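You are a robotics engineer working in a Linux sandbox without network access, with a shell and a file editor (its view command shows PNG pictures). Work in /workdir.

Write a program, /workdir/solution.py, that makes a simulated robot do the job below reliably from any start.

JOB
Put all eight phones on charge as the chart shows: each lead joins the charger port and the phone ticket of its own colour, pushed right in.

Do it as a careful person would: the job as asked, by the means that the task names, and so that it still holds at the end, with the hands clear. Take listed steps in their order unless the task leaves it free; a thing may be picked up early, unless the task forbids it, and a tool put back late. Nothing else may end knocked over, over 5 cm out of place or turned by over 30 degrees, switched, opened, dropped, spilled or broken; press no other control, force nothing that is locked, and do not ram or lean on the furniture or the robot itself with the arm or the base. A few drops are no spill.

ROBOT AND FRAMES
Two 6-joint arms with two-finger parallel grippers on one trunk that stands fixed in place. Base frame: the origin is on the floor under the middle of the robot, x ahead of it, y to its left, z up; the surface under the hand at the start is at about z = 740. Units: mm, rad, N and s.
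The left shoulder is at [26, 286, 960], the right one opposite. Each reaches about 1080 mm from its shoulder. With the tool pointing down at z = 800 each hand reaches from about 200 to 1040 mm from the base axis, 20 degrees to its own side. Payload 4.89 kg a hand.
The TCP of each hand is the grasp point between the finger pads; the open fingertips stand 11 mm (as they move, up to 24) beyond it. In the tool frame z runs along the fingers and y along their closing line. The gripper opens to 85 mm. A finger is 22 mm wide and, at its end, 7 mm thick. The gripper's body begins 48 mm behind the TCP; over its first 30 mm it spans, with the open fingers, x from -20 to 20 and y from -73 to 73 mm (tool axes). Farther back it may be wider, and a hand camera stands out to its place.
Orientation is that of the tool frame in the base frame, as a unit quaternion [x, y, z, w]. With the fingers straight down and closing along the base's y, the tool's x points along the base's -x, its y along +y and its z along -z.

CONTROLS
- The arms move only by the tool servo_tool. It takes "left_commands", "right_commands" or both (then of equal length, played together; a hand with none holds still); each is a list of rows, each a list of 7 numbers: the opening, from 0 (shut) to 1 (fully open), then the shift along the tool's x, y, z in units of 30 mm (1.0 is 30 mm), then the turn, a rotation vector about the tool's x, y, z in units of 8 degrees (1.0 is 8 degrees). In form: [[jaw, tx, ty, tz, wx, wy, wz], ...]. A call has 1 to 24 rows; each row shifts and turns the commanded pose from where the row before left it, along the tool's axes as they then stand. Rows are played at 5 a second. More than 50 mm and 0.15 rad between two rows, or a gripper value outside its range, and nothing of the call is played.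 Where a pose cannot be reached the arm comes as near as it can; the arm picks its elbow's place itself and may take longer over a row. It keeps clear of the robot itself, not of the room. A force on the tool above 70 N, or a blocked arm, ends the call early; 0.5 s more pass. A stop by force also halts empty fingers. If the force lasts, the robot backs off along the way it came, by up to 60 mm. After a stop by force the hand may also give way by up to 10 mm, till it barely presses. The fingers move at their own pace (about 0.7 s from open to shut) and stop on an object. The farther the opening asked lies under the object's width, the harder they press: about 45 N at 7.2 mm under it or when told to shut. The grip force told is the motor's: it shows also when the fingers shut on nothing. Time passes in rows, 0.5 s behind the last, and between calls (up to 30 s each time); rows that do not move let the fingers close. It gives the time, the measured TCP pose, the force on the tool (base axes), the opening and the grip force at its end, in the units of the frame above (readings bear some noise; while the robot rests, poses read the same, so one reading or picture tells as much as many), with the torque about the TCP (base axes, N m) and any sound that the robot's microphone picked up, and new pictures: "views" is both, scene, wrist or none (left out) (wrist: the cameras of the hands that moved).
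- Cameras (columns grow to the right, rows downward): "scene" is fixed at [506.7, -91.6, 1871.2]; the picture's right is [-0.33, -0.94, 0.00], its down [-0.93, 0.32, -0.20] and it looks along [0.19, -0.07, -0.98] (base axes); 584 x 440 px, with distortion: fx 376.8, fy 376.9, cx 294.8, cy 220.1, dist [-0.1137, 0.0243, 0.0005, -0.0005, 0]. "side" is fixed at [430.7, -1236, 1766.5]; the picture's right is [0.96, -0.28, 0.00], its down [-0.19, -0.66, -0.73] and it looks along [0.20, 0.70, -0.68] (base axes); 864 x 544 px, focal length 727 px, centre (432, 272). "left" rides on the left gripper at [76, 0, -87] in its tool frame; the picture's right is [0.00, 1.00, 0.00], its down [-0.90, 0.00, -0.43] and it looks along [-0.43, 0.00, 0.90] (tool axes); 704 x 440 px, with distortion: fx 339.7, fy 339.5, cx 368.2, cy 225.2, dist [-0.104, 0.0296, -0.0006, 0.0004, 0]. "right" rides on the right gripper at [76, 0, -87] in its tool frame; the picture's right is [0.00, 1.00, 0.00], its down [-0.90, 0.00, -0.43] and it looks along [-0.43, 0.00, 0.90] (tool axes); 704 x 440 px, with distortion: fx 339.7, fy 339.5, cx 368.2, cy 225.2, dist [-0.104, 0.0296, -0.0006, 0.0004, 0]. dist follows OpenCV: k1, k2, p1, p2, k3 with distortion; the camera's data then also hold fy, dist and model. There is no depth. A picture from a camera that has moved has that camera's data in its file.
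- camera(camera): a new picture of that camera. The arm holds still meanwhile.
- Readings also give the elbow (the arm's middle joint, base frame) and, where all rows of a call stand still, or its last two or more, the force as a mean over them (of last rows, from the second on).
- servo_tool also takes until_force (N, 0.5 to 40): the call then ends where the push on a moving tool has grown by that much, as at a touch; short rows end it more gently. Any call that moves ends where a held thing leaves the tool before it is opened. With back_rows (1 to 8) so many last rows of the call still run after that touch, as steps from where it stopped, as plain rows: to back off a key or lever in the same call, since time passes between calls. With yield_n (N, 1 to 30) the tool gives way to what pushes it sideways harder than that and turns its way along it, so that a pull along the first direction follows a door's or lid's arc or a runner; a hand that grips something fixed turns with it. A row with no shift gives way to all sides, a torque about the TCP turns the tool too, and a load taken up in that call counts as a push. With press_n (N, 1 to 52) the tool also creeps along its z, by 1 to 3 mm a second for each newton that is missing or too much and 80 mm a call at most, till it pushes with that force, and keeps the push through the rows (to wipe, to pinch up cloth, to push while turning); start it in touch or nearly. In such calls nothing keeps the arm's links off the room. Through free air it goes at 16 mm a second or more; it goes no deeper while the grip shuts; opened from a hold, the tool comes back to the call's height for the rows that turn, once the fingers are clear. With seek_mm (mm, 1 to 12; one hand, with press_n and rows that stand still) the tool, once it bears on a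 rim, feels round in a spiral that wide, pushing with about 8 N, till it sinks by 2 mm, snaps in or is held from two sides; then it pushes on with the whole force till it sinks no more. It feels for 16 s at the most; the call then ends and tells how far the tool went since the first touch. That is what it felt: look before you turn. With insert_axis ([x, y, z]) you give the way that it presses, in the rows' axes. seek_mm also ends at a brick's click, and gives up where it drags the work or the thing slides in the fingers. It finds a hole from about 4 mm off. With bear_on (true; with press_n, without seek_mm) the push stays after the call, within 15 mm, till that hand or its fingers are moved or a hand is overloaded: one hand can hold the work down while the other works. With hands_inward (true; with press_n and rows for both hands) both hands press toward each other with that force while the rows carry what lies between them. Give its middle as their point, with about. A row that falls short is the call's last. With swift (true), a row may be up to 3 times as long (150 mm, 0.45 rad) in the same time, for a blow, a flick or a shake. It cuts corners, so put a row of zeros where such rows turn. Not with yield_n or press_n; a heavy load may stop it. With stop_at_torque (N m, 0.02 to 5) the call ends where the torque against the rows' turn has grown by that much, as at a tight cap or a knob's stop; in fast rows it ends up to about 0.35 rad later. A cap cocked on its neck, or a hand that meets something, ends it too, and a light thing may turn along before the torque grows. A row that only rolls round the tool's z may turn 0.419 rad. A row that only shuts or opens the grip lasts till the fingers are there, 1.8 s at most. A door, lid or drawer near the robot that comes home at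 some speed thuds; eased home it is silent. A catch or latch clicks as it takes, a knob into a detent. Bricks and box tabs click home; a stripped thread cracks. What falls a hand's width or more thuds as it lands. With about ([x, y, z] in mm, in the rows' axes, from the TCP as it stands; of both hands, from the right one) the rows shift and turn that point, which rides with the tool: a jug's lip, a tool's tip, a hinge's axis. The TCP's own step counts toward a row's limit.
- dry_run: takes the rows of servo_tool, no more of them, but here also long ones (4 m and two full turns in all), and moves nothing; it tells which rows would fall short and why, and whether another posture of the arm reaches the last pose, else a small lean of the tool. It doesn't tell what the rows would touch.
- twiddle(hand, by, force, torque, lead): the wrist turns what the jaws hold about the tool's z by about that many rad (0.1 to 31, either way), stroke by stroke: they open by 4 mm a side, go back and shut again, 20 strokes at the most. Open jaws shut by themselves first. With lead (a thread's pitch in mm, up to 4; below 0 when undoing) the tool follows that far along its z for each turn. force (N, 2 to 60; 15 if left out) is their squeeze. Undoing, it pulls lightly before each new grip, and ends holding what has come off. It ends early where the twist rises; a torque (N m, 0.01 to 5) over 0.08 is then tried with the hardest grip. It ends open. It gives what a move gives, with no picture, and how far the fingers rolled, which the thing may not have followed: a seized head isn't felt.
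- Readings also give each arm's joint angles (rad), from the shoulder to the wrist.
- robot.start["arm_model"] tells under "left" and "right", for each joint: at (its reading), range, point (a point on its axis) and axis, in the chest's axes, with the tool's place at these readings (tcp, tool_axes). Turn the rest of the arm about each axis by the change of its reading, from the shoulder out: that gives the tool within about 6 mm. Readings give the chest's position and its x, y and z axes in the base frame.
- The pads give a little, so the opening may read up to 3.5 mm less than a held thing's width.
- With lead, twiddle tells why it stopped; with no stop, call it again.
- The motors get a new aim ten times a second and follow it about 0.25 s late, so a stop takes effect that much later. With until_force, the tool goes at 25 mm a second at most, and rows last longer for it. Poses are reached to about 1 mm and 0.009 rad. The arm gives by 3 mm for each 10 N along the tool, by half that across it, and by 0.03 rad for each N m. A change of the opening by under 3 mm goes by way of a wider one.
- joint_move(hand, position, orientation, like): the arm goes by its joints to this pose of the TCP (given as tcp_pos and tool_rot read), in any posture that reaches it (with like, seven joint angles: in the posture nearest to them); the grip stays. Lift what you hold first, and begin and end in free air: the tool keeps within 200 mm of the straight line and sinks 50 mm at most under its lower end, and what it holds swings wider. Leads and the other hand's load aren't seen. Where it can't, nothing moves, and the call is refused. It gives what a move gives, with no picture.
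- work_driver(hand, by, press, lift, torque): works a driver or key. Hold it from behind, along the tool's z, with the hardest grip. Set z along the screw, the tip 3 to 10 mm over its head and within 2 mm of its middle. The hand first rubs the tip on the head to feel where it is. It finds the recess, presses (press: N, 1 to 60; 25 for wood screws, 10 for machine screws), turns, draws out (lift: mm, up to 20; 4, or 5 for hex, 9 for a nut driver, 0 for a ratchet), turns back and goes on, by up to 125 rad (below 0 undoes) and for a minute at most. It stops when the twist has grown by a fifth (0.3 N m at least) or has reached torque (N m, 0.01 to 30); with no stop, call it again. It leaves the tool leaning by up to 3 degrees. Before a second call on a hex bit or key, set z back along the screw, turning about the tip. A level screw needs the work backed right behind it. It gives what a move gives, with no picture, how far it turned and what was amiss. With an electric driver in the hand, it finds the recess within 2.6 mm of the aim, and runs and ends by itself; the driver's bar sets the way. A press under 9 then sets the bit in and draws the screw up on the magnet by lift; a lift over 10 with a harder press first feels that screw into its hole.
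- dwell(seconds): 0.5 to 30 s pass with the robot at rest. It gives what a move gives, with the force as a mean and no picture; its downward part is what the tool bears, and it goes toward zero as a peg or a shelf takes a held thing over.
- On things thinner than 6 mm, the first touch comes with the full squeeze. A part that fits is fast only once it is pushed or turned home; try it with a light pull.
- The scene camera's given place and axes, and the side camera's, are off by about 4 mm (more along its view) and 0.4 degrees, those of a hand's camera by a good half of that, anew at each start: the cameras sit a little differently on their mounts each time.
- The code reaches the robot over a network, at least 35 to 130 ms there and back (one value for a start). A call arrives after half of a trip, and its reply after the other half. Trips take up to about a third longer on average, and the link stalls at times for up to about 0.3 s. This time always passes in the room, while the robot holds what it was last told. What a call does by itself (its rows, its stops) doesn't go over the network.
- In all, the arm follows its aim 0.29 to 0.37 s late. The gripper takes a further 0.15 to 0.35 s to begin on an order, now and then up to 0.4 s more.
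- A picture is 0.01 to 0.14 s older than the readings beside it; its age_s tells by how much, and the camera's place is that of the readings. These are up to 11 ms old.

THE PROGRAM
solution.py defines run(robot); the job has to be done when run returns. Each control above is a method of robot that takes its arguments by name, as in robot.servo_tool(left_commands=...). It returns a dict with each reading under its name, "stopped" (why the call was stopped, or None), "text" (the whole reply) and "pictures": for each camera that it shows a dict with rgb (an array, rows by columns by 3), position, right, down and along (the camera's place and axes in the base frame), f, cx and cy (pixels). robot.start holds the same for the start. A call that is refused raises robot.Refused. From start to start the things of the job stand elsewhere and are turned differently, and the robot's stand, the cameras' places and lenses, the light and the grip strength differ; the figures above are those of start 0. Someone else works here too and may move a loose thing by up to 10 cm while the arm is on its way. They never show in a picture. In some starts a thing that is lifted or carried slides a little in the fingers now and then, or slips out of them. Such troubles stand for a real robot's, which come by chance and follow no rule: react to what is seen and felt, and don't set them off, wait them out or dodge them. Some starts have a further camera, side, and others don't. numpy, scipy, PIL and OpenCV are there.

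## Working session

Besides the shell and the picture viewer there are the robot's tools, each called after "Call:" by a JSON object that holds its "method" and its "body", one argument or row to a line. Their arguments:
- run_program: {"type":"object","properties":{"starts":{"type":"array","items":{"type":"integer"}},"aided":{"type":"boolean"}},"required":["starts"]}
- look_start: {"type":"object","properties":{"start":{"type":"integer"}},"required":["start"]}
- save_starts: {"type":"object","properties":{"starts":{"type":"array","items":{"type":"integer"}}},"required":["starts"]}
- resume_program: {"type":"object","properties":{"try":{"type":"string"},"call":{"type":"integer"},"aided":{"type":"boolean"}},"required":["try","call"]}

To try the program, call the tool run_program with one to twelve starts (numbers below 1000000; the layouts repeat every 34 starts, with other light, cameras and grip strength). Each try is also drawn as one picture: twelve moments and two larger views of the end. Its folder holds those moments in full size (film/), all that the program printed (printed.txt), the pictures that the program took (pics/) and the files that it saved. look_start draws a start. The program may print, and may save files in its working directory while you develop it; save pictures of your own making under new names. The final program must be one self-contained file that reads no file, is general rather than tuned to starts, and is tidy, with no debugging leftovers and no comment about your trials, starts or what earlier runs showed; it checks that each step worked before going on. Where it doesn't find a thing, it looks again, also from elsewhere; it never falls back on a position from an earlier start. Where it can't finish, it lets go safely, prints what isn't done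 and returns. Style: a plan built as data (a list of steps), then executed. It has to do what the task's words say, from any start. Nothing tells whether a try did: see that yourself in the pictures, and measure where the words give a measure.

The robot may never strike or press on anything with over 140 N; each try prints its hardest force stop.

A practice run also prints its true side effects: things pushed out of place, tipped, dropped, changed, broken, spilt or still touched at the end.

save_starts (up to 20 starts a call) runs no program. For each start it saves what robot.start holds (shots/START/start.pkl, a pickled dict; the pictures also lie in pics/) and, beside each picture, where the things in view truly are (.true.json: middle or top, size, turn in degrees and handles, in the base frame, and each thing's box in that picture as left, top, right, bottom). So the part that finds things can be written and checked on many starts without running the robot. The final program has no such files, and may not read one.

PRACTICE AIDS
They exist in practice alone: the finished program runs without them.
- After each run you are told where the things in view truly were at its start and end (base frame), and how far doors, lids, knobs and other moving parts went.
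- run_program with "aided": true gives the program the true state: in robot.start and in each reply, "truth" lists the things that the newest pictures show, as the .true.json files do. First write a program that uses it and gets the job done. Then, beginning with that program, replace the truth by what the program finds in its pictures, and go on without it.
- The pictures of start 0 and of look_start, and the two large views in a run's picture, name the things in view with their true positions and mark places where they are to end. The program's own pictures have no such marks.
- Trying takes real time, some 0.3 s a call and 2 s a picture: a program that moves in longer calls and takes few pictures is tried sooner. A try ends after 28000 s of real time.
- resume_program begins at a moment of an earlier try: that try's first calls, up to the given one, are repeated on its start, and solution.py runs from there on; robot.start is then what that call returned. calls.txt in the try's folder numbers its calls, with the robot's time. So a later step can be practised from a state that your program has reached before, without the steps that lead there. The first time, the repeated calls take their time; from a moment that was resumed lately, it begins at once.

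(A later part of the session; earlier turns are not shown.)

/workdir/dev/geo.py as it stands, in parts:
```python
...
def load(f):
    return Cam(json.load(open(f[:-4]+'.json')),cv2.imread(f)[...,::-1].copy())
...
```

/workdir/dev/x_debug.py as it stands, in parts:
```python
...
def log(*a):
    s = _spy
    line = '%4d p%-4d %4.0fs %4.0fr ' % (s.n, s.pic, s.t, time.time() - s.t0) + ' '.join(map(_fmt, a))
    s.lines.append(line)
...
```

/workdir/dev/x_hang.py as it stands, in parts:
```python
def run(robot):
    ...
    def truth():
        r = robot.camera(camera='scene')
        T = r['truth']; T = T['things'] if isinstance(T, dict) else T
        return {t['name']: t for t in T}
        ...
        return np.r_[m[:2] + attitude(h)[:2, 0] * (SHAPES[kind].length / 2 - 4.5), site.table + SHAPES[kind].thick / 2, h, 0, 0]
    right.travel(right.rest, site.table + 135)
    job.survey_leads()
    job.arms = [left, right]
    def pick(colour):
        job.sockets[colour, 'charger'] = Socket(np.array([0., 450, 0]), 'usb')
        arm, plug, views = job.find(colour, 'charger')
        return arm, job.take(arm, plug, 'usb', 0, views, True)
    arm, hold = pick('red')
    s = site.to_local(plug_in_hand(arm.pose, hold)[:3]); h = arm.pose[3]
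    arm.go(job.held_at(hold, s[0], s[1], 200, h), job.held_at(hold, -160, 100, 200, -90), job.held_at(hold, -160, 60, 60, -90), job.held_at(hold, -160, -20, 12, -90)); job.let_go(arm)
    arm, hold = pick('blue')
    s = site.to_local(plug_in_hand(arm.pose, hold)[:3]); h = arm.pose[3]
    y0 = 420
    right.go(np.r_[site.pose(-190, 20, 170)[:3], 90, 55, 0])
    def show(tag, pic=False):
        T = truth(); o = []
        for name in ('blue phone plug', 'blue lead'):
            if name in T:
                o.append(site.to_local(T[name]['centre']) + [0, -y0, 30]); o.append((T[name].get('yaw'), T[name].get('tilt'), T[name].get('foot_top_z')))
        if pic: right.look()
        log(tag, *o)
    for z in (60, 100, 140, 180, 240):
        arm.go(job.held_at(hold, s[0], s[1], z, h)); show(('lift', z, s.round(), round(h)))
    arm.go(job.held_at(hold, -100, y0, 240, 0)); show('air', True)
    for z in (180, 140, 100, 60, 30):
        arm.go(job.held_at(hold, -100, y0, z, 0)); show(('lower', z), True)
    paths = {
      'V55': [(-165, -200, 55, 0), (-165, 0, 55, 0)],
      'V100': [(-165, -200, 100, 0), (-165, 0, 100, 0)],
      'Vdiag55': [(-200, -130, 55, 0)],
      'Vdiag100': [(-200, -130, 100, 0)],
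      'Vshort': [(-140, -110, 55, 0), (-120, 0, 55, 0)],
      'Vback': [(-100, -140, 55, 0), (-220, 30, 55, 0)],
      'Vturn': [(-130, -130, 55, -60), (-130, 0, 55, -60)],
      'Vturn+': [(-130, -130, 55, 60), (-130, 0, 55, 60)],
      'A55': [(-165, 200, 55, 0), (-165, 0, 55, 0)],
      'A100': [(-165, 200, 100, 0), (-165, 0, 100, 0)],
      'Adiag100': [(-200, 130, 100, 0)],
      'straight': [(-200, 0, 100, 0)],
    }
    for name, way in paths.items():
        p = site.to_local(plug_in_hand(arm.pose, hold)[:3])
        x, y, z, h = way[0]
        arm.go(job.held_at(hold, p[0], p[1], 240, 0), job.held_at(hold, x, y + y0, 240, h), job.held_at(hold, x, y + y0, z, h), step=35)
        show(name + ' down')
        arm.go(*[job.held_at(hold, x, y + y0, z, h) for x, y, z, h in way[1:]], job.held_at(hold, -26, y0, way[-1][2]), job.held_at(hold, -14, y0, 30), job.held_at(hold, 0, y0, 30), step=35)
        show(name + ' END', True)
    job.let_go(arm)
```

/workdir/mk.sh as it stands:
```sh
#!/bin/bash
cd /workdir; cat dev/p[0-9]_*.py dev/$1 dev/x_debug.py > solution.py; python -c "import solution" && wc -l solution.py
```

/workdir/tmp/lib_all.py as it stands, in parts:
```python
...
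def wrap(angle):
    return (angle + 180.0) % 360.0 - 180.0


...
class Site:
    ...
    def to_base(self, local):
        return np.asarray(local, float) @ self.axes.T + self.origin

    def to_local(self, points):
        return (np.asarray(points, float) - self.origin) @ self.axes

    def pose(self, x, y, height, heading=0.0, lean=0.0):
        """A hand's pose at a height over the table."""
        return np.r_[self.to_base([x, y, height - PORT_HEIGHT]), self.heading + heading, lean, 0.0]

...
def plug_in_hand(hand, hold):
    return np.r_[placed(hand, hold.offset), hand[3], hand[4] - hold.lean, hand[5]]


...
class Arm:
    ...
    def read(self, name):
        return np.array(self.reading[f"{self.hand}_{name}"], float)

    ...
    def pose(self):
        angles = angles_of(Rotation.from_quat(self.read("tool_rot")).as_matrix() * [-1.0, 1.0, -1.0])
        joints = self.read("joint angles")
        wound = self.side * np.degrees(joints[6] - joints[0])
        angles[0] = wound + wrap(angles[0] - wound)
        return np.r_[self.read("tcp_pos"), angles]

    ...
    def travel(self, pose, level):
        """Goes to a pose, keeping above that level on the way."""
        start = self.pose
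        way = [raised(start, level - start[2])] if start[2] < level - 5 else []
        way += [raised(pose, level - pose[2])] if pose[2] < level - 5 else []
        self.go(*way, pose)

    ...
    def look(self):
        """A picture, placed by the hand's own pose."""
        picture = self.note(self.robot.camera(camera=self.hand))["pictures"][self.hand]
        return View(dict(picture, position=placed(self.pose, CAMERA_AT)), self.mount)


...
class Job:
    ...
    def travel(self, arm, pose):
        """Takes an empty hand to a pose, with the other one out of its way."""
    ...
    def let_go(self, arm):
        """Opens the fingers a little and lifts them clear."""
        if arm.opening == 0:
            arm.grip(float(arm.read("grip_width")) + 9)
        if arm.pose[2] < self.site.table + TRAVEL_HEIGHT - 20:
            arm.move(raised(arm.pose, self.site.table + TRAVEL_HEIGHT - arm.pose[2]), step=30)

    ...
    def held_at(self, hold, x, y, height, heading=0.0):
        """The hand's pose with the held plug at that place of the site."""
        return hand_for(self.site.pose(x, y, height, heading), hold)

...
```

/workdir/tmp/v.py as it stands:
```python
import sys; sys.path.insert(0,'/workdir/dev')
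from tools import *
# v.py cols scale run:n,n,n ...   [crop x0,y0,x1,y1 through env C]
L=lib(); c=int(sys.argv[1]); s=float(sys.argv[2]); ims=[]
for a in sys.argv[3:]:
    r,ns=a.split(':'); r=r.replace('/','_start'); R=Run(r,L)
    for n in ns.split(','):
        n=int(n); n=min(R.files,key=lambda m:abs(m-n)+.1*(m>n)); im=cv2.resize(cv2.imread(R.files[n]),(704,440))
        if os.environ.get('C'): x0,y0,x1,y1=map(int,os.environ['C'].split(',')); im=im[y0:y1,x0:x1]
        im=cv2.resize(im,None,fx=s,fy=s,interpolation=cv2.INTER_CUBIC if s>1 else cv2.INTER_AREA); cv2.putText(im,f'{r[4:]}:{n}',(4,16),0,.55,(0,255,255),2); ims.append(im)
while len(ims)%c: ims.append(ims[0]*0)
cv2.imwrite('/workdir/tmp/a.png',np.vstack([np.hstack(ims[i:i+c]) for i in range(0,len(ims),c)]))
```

View /workdir/tmp/a.png

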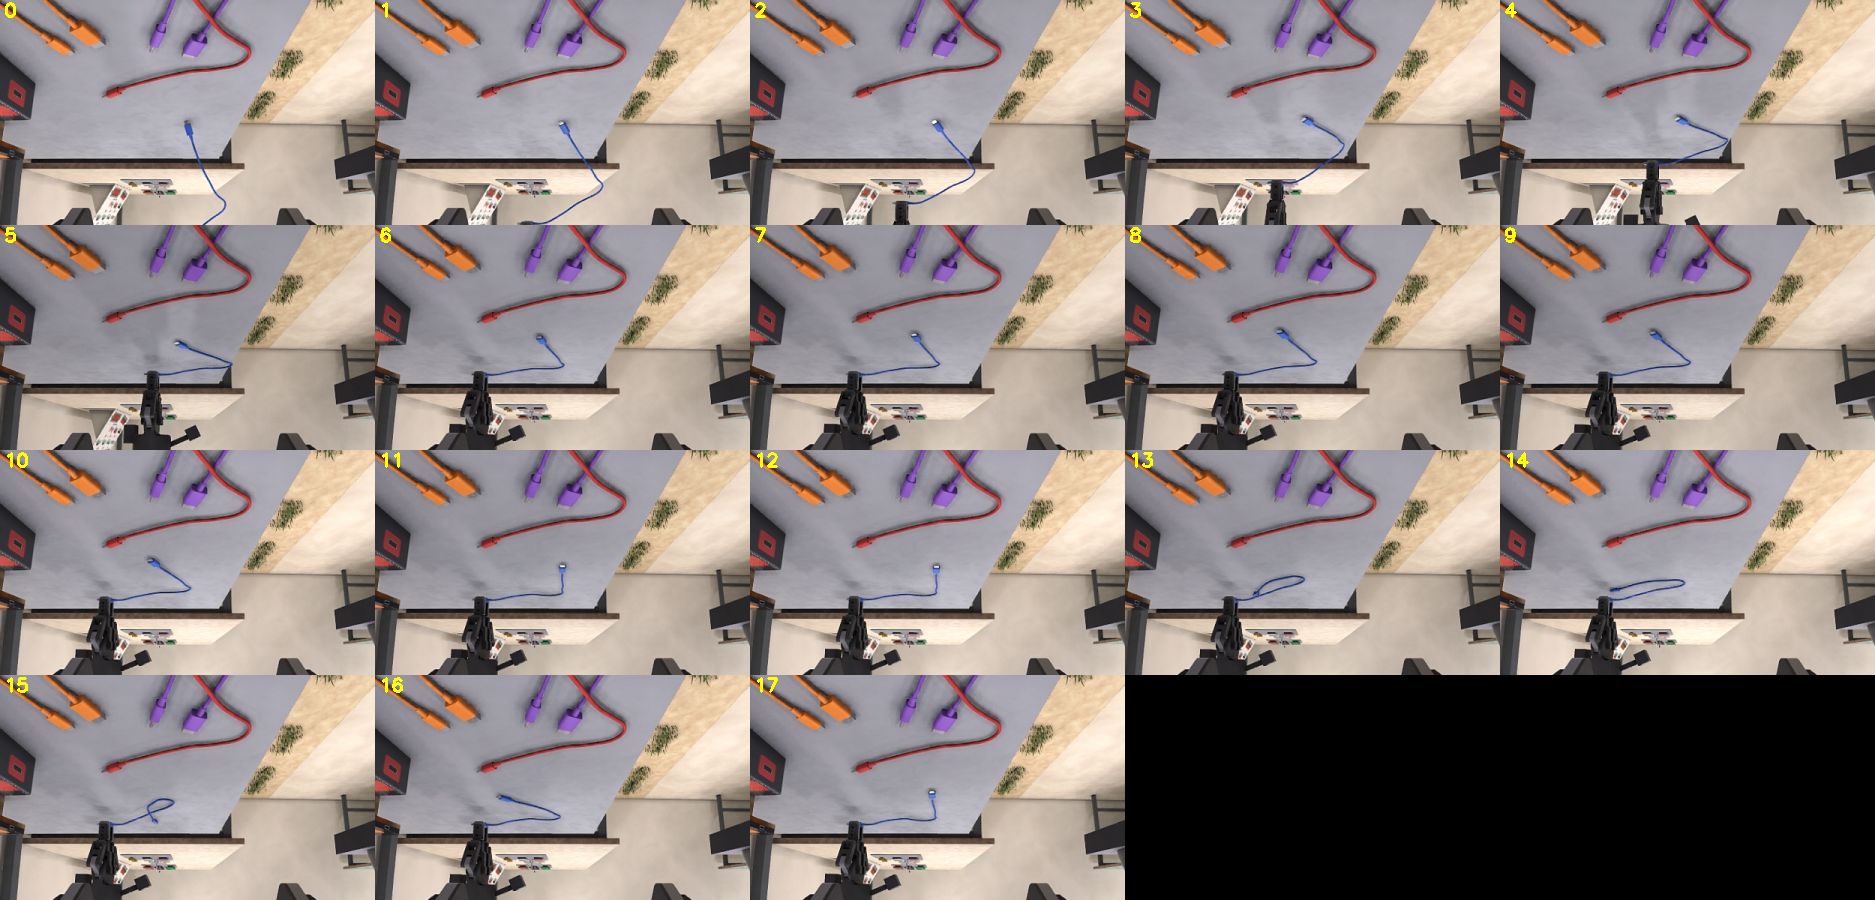

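```bash
cd /workdir && sed -n '/yellow phone/,$p' runs/011_start2/log.txt | head -60 | cut -c1-150 | grep -v "^ *1[2-9][0-9] " | head -32; grep -n "p204\|p201" runs/011_start2/log.txt | cut -c1-130 | head -12; python tmp/v.py 3 0.75 011/2:79,84,87,120,196,201,204,240,252
```

```text
  73 p70    143s  322r == yellow phone
  79 p79    151s  336r sight right [-128.6 -17.6 3.3 -101.2 -0.5 0.4] 0.87 -> [-129.0 -17.8 3.3 -103.2 -0.0 -0.0] 0.92
  79 p79    151s  337r grip [-125.1 -4.3 24.5 -103.2 0.0 0.0] 20.50 0.10
  81 p79    156s  342r down [0.9 -1.4 -0.4 0.1 0.1 0.1] [0.0 -0.2 0.4] False
  82 p79    157s  344r width 12.10 [-0.3 0.9 0.6]
  84 p84    161s  356r hold [12.9 -0.0 -21.1] 0.07 seen [-2.2 0.8 -1.5] [-0.5 -1.2 -0.0] 0.52
  86 p84    164s  365r ready (0, 0) [-0.5 0.2 0.2 0.3 0.3 -0.1]
  88 p87    167s  373r push 3.27 [-1.6 0.6 0.2] [] True
  89 p87    169s  376r push 1.65 [-21.7 -3.3 5.6] [] False
  91 p87    171s  382r ready (0, 1.8) [-0.5 0.8 -1.1 0.3 0.0 -0.1]
  92 p87    174s  388r push 3.03 [-1.4 0.1 0.3] [] True
  93 p87    176s  392r push 1.61 [-21.4 -2.1 4.9] [] False
  95 p87    179s  398r ready (0, -1.8) [1.1 -0.4 1.1 -0.2 0.3 -0.2]
  96 p87    182s  404r push 3.26 [-0.3 -0.1 0.4] [] True
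  97 p87    183s  407r push 1.68 [-23.4 -2.6 6.4] [] False
  99 p87    186s  413r ready (1.8, 0) [0.0 -0.6 -0.7 -0.4 0.0 0.0]
 100 p87    189s  420r push 3.18 [-0.8 -1.5 -0.3] [] True
 101 p87    190s  423r push 1.97 [-20.2 -2.9 4.2] [] False
 103 p87    193s  427r ready (-1.8, 0) [0.0 1.4 -0.7 0.3 -0.3 0.0]
 104 p87    196s  435r push 2.57 [0.8 -0.3 1.3] [] True
 105 p87    198s  439r push 1.77 [-18.8 -1.8 5.6] [] False
 107 p87    200s  445r ready (0, 3.6) [-0.2 0.5 -1.4 0.3 -0.1 -0.1]
 108 p87    203s  452r push 2.57 [-1.7 0.4 -0.7] [] True
 109 p87    205s  455r push 2.03 [-16.8 -2.7 -0.7] [] False
 111 p87    208s  462r ready (0, -3.6) [0.1 0.5 3.0 -0.3 0.3 -0.3]
 112 p87    210s  469r push 2.96 [-1.7 -0.5 3.2] [] True
 113 p87    212s  472r push 1.58 [-21.0 -2.2 5.2] [] False
 118 p87    223s  500r TROUBLE the plug didn't go in
 118 p87    223s  500r == yellow phone
100: 201 p201   364s  755r hold [13.8 -0.0 -21.1] 2.89 seen [0.5 0.5 0.1] [-0.2 2.2 0.0] 0.50
101: 203 p201   367s  763r ready (0, 0) [0.3 0.1 0.6 0.0 -0.1 0.3]
102: 205 p204   370s  771r push -5.49 [-1.0 0.4 -0.8] [] False
103: 206 p204   371s  772r push -4.63 [-0.1 -0.8 -0.7] [] False
104: 208 p204   374s  778r ready (0, 1.8) [-0.4 -0.3 -0.5 0.0 0.4 -0.2]
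105: 209 p204   377s  784r push -4.36 [-1.0 -0.2 -0.4] [] False
106: 210 p204   378s  786r push -4.36 [-1.7 -0.3 0.1] [] False
107: 212 p204   381s  790r ready (0, -1.8) [-0.1 -0.3 0.9 0.0 -0.0 -0.2]
108: 213 p204   384s  797r push -3.99 [-0.6 0.4 0.5] [] False
109: 214 p204   385s  798r push -3.89 [-0.6 0.3 -0.1] [] False
110: 216 p204   388s  804r ready (1.8, 0) [0.0 -0.2 -0.0 0.0 0.5 0.3]
111: 217 p204   390s  810r push -3.60 [-0.8 -0.1 0.2] [] False
```

View /workdir/tmp/a.png

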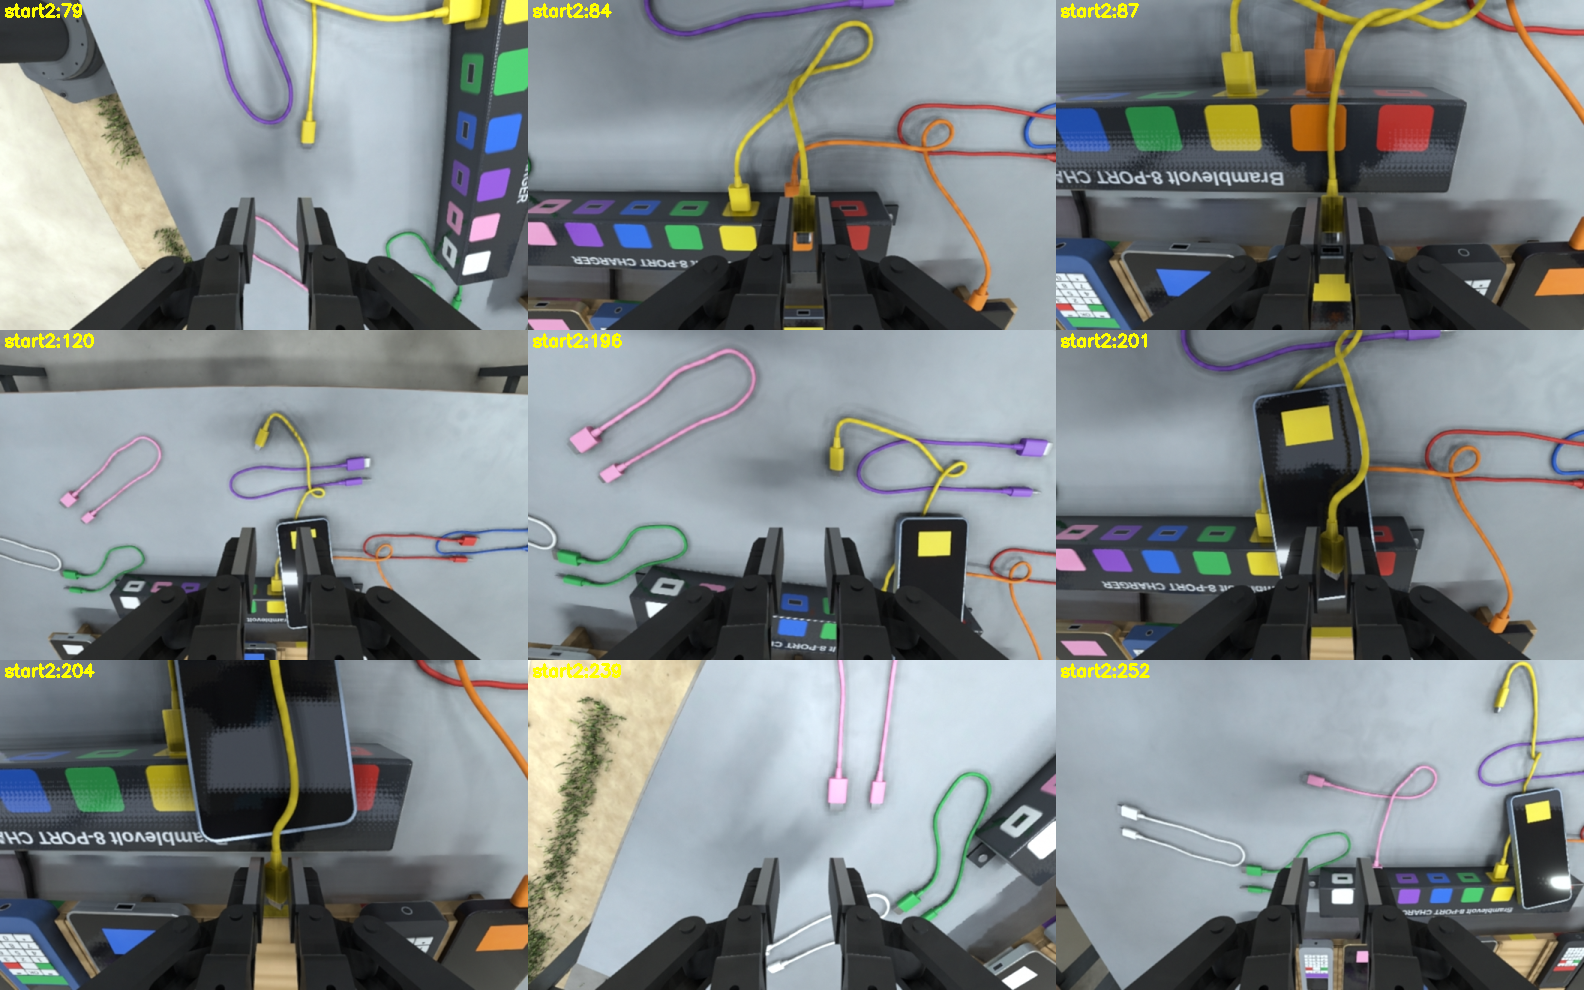

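```bash
cd /workdir && python - <<'EOF'
s=open('dev/x_hang.py').read()
head=s[:s.index("    arm, hold = pick('red')")]
body='''    y0 = 420
    def show(c, tag, pic=False):
        T = truth(); o = []
        t = T.get(c + ' phone plug')
        if t: o = [site.to_local(t['centre']) + [0, -y0, 30], wrap(t['yaw'] + 90), t['tilt'], t['foot_top_z'][1] - 740]
        if pic: right.look()
        log(tag, *o)
    def trials(c, arm, hold):
        s = site.to_local(plug_in_hand(arm.pose, hold)[:3]); h = arm.pose[3]
        arm.go(job.held_at(hold, s[0], s[1], 350, h), job.held_at(hold, -100, y0, 350, 0))
        for k in range(3): show(c, 'swing')
        for z in (400, 320, 300, 280, 260):
            arm.go(job.held_at(hold, -100, y0, z, 0)); show(c, ('hang', z), z == 320)
        for ux, uy in ((-60, 0), (-100, 0), (-140, 0), (-100, -50), (-60, -80), (-20, -100), (-140, 50), (-150, 90), (-150, 140), (-100, 80)):
            p = site.to_local(plug_in_hand(arm.pose, hold)[:3])
            arm.go(job.held_at(hold, -100, p[1], 200, 0), job.held_at(hold, -100, p[1], 350, 0), job.held_at(hold, ux, uy + y0, 350, 0), job.held_at(hold, ux, uy + y0, 240, 0), step=35)
            show(c, f'{ux} {uy} touch')
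            arm.go(job.held_at(hold, -26, y0, 60), job.held_at(hold, -14, y0, 30), job.held_at(hold, 0, y0, 30), step=35)
            show(c, '      END', True)
    arm, hold = pick('red')
    s = site.to_local(plug_in_hand(arm.pose, hold)[:3]); h = arm.pose[3]
    arm.go(job.held_at(hold, s[0], s[1], 350, h), job.held_at(hold, -140, 100, 350, 0), job.held_at(hold, -140, 100, 240, 0), job.held_at(hold, -60, 100, 12, 0)); job.let_go(arm)
    arm, hold = pick('blue')
    right.go(np.r_[site.pose(-190, 20, 200)[:3], 90, 55, 0])
    trials('blue', arm, hold)
    arm.go(job.held_at(hold, -100, y0, 350, 0), job.held_at(hold, -140, 210, 350, 0), job.held_at(hold, -140, 210, 240, 0), job.held_at(hold, -60, 210, 12, 0)); job.let_go(arm)
    right.travel(right.rest, site.table + 135)
    job.expected['red', 'charger'] = site.to_base([-60, 100, 0]); job.arm_to_take = lambda *a: left
    arm, hold = pick('red')
    trials('red', arm, hold)
    job.let_go(arm)
'''
open('dev/x_hang.py','w').write(head+body)
EOF
./mk.sh x_hang.py
```

```text
1315 solution.py
```

Call:
{"method": "run_program", "body": {
  "starts": [11],
  "aided": true
}}

```text
start 11: the program ran to its end; ended at 200 s after 107 calls; force stops 0; side effects: cb orange lead a is still touched; picture: runs/014_start11/film.png
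truly, at the start (base frame, mm): orange lead middle [653.0, -113.0, 742.0]; orange usb plug middle [646.0, -12.0, 744.0], turned -6.0 degrees; orange phone plug middle [681.0, -16.0, 743.0], turned -6.0 degrees; red lead middle [755.0, 212.0, 742.0]; red usb plug middle [683.0, 284.0, 744.0], turned 35.0 degrees; red phone plug middle [711.0, 306.0, 744.0], turned 35.0 degrees; yellow lead middle [575.0, -154.0, 742.0]; yellow usb plug middle [548.0, -252.0, 744.0], turned 175.0 degrees; yellow phone plug middle [584.0, -255.0, 743.0], turned 175.0 degrees; blue lead middle [466.0, 118.0, 742.0]; blue usb plug middle [504.0, 211.0, 744.0], turned -32.0 degrees; blue phone plug middle [535.0, 192.0, 743.0], turned -32.0 degrees; green lead middle [716.0, -463.0, 742.0]; green usb plug middle [744.0, -561.0, 744.0], turned -154.0 degrees; green phone plug middle [777.0, -547.0, 744.0], turned -154.0 degrees; pink lead middle [503.0, -216.0, 743.0]
truly, at the end (base frame, mm): orange lead middle [653.0, -113.0, 742.0]; orange usb plug middle [646.0, -12.0, 744.0], turned -6.0 degrees; orange phone plug middle [681.0, -16.0, 743.0], turned -6.0 degrees; red lead middle [542.0, 24.0, 746.0]; red usb plug middle [660.0, -29.0, 751.0], turned -127.0 degrees; red phone plug middle [481.0, -89.0, 744.0], turned 171.0 degrees; yellow lead middle [575.0, -154.0, 742.0]; yellow usb plug middle [548.0, -252.0, 744.0], turned 175.0 degrees; yellow phone plug middle [584.0, -255.0, 743.0], turned 175.0 degrees; blue lead middle [549.0, 117.0, 744.0]; blue usb plug middle [660.0, 83.0, 745.0], turned -114.0 degrees; blue phone plug middle [563.0, 9.0, 744.0], turned -151.0 degrees; green lead middle [716.0, -463.0, 742.0]; green usb plug middle [744.0, -561.0, 744.0], turned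 -154.0 degrees; green phone plug middle [777.0, -547.0, 744.0], turned -154.0 degrees; pink lead middle [503.0, -216.0, 743.0]
back (most recent call last):
  File "solution.py", line 1309, in run
    _run(robot)
    ~~~~^^^^^^^
  File "solution.py", line 1274, in run
    arm, hold = pick('red')
                ~~~~^^^^^^^
  File "solution.py", line 1245, in pick
    return arm, job.take(arm, plug, 'usb', 0, views, True)
                ~~~~~~~~^^^^^^^^^^^^^^^^^^^^^^^^^^^^^^^^^^
  File "solution.py", line 1005, in take
    width = self.reach_down(arm, pose, opening, 3.2)
  File "solution.py", line 996, in reach_down
    raise Stuck("something is in the fingers' way")
<run_path>.Stuck: something is in the fingers' way

troubles 0 real 409 cpu 42
```

```bash
cd /workdir && grep -v "sight\|grip\|down \[.*False\|width\|^  [A-Za-z ]" runs/014_start11/log.txt | cut -c 24-150 | head -40; python - <<'EOF'
import glob,cv2,numpy as np
fs=sorted(glob.glob('runs/014_start11/pics/*_right.png'),key=lambda f:int(f.split('/')[-1].split('_')[0]))[-11:]
ims=[cv2.resize(cv2.imread(f)[::-1,::-1][0:300,84:584].copy(),None,fx=.75,fy=.75,interpolation=cv2.INTER_AREA) for f in fs]
for i,im in enumerate(ims): cv2.putText(im,str(i),(4,16),0,.6,(0,255,255),2)
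f=sorted(glob.glob('runs/014_start11/pics/*_left.png'),key=lambda f:int(f.split('/')[-1].split('_')[0]))[-1]
ims+= [cv2.imread(f)[20:245,170:545]]
cv2.imwrite('tmp/a.png',np.vstack([np.hstack(ims[i:i+4]) for i in range(0,12,4)]))
EOF
```

```text
swing [-168.0 -12.0 47.0] -154.00 6 61.00
swing [-168.0 -13.0 47.0] -152.00 6 61.00
swing [-169.0 -13.0 47.0] -150.00 6 61.00
('hang', 400) [-175.0 -17.0 99.0] -152.00 5 113.00
('hang', 320) [-181.0 -14.0 18.0] -156.00 6 32.00
('hang', 300) [-181.0 -14.0 14.0] -153.00 9 28.00
('hang', 280) [-182.0 -14.0 14.0] -150.00 16 28.00
('hang', 260) [-183.0 -13.0 14.0] -145.00 24 28.00
-60 0 touch [-159.0 -15.0 13.0] -146.00 27 28.00
      END [-156.0 -63.0 4.0] -83.00 90 9.00
-100 0 touch [-171.0 -99.0 11.0] -123.00 50 25.00
      END [-165.0 -100.0 4.0] -83.00 90 8.00
-140 0 touch [-222.0 -104.0 11.0] -123.00 50 25.00
      END [-214.0 -105.0 4.0] -101.00 90 7.00
-100 -50 touch [-176.0 -89.0 13.0] -134.00 38 27.00
      END [-165.0 -100.0 4.0] -82.00 90 8.00
-60 -80 touch [-127.0 -99.0 13.0] -127.00 37 27.00
      END [-113.0 -108.0 4.0] -58.00 90 9.00
-20 -100 touch [-116.0 -100.0 14.0] -138.00 24 28.00
      END [-105.0 -107.0 5.0] -56.00 90 9.00
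-140 50 touch [-228.0 55.0 13.0] -145.00 27 28.00
      END [-240.0 49.0 3.0] -149.00 90 7.00
-150 90 touch [-260.0 117.0 14.0] -178.00 18 28.00
      END [-258.0 109.0 3.0] -170.00 90 7.00
-150 140 touch [-218.0 96.0 12.0] -133.00 44 26.00
      END [-234.0 43.0 3.0] -142.00 90 7.00
-100 80 touch [-207.0 122.0 14.0] -178.00 14 28.00
      END [-214.0 116.0 3.0] -166.00 90 7.00
down [-1.7 1.6 3.6 0.0 -0.1 -0.0] [-1.0 -1.4 1.3] True
Traceback (most recent call last):
hing is in the fingers' way
```

View /workdir/tmp/a.png

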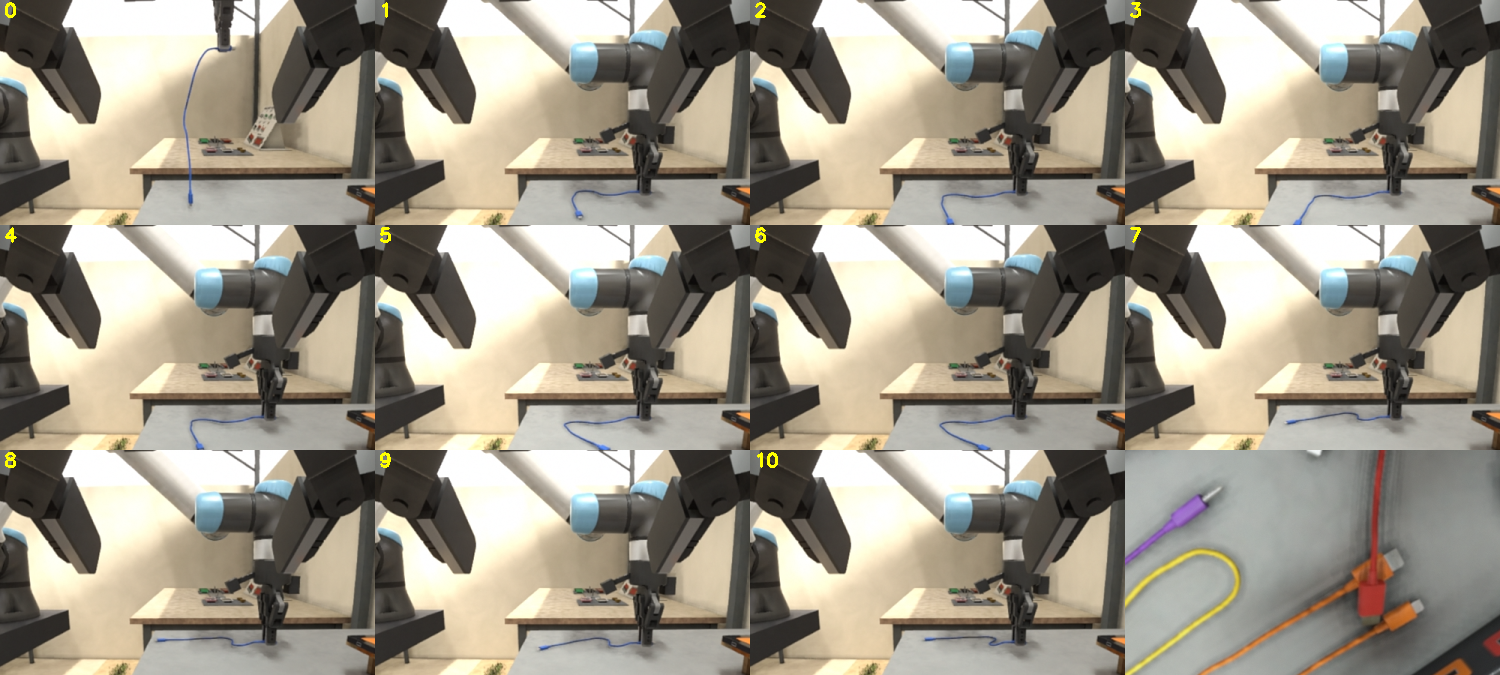

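```bash
cd /workdir && python - <<'EOF'
import re,glob,numpy as np,pickle
np.set_printoptions(suppress=True,precision=1,linewidth=200)
A=[]
for f in sorted(glob.glob('runs/01[01]_*/log.txt')):
    L=open(f).read().split('\n')
    for i,l in enumerate(L):
        if ' == ' in l: c,e=l.split()[-2:]
        if ' hold ' in l:
            m=re.search(r'seen \[(.*?)\] \[(.*?)\] (\S+)',l); d=np.array(m[1].split()+m[2].split()+[m[3]],float)
            p=[x for x in L[i:i+5] if ' push ' in x]
            A.append((c,e,d))
            if abs(d[0])>2 or abs(d[2]+.8)>2.5 or abs(d[4])>6: print(f[5:16],l.split()[1],c,e,d,[' '.join(x.split()[5:]) for x in p[:1]])
for e in('charger','phone'):
    for w in(0,1):
        D=np.array([d for c,k,d in A if k==e and (c=='white')==w]); print(e,w,len(D),np.median(D,0),D.std(0))
s=pickle.load(open('shots/0/start.pkl','rb')); print(np.degrees(s['arm_model']['right']['range']))
EOF
```

```text
010_start0/ p78 yellow charger [ 1.5 -0.1 -3.8 -0.5 -6.2 -0.1  0.8] ["-0.47 [-12.5 -0.6 5.5] ['snap'] False"]
010_start0/ p193 purple charger [ 1.2 -0.  -3.9  0.3 -3.  -0.1  0.8] ["-0.37 [-11.4 -1.7 5.8] ['snap'] False"]
010_start2/ p97 red charger [ 1.2  0.6 -1.8 -0.3 -6.3  0.1  0.6] ['9.66 [-2.9 0.5 1.3] [] True']
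010_start2/ p270 green charger [ 2.1  0.3 -0.4 -0.5 -1.8 -0.1  0.7] ["1.29 [-15.6 1.3 1.4] ['snap'] False"]
010_start2/ p322 blue charger [ 2.4  0.9 -2.1 -0.1  3.6  0.1  0.8] ["0.85 [-12.8 -1.6 1.4] ['snap'] False"]
010_start7/ p278 blue charger [ 1.8 -0.2 -4.3 -0.2 -5.2  0.   0.8] ["-0.17 [-13.4 1.7 5.4] ['snap'] False"]
011_start0/ p290 purple charger [ 2.1  0.  -2.5  0.3  1.3 -0.   0.8] ["0.35 [-12.2 -0.2 3.2] ['snap'] False"]
011_start2/ p84 yellow phone [-2.2  0.8 -1.5 -0.5 -1.2 -0.   0.5] ['3.27 [-1.6 0.6 0.2] [] True']
011_start2/ p366 red charger [ 2.1  0.4 -1.2  0.3  0.5  0.   0.7] []
011_start2/ p440 green charger [ 2.8  0.8 -2.4 -0.1 -2.1 -0.1  0.7] ["0.90 [-8.2 -0.3 1.8] ['snap'] False"]
011_start27 p275 white charger [ 2.1 -0.5  0.2  0.6 -0.5  0.   0.4] ['-0.14 [-1.4 -0.4 0.2] [] True']
011_start29 p135 white charger [ 2.6  0.5  0.7  0.3 -1.9 -0.   0.3] ["-0.43 [-12.8 -3.2 3.0] ['snap'] False"]
011_start29 p380 blue phone [ 2.9  0.5  2.  -0.3 -3.5  0.   0.5] ['5.53 [-0.7 -0.3 0.9] [] True']
011_start3/ p407 blue charger [ 2.1 -0.1 -1.6  0.   0.2  0.   0.8] ["0.05 [-14.2 -0.2 4.8] ['snap'] False"]
011_start7/ p281 blue charger [ 2.2  0.3 -2.4  0.2 -0.5 -0.   0.8] ["0.63 [-8.3 0.0 0.2] ['snap'] False"]
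charger 0 80 [ 1.   0.2 -1.5  0.  -0.8  0.   0.8] [0.9 0.5 0.9 0.4 2.3 0.1 0.1]
charger 1 16 [ 0.6  0.  -0.5  0.1  0.4  0.   0.4] [0.8 0.4 0.5 0.2 1.5 0.  0.1]
phone 0 75 [ 0.3  0.  -0.8  0.   0.   0.   0.7] [0.9 0.4 0.7 0.4 1.9 0.  0.1]
phone 1 12 [ 0.4 -0.1  0.1 -0.2  0.2  0.   0.4] [0.9 0.4 0.4 0.2 0.7 0.  0.1]
[[-170.  170.]
 [ -95.  112.]
 [   0.    0.]
 [   2.  164.]
 [ -66.  273.]
 [-170.  170.]
 [-175.  175.]]
```

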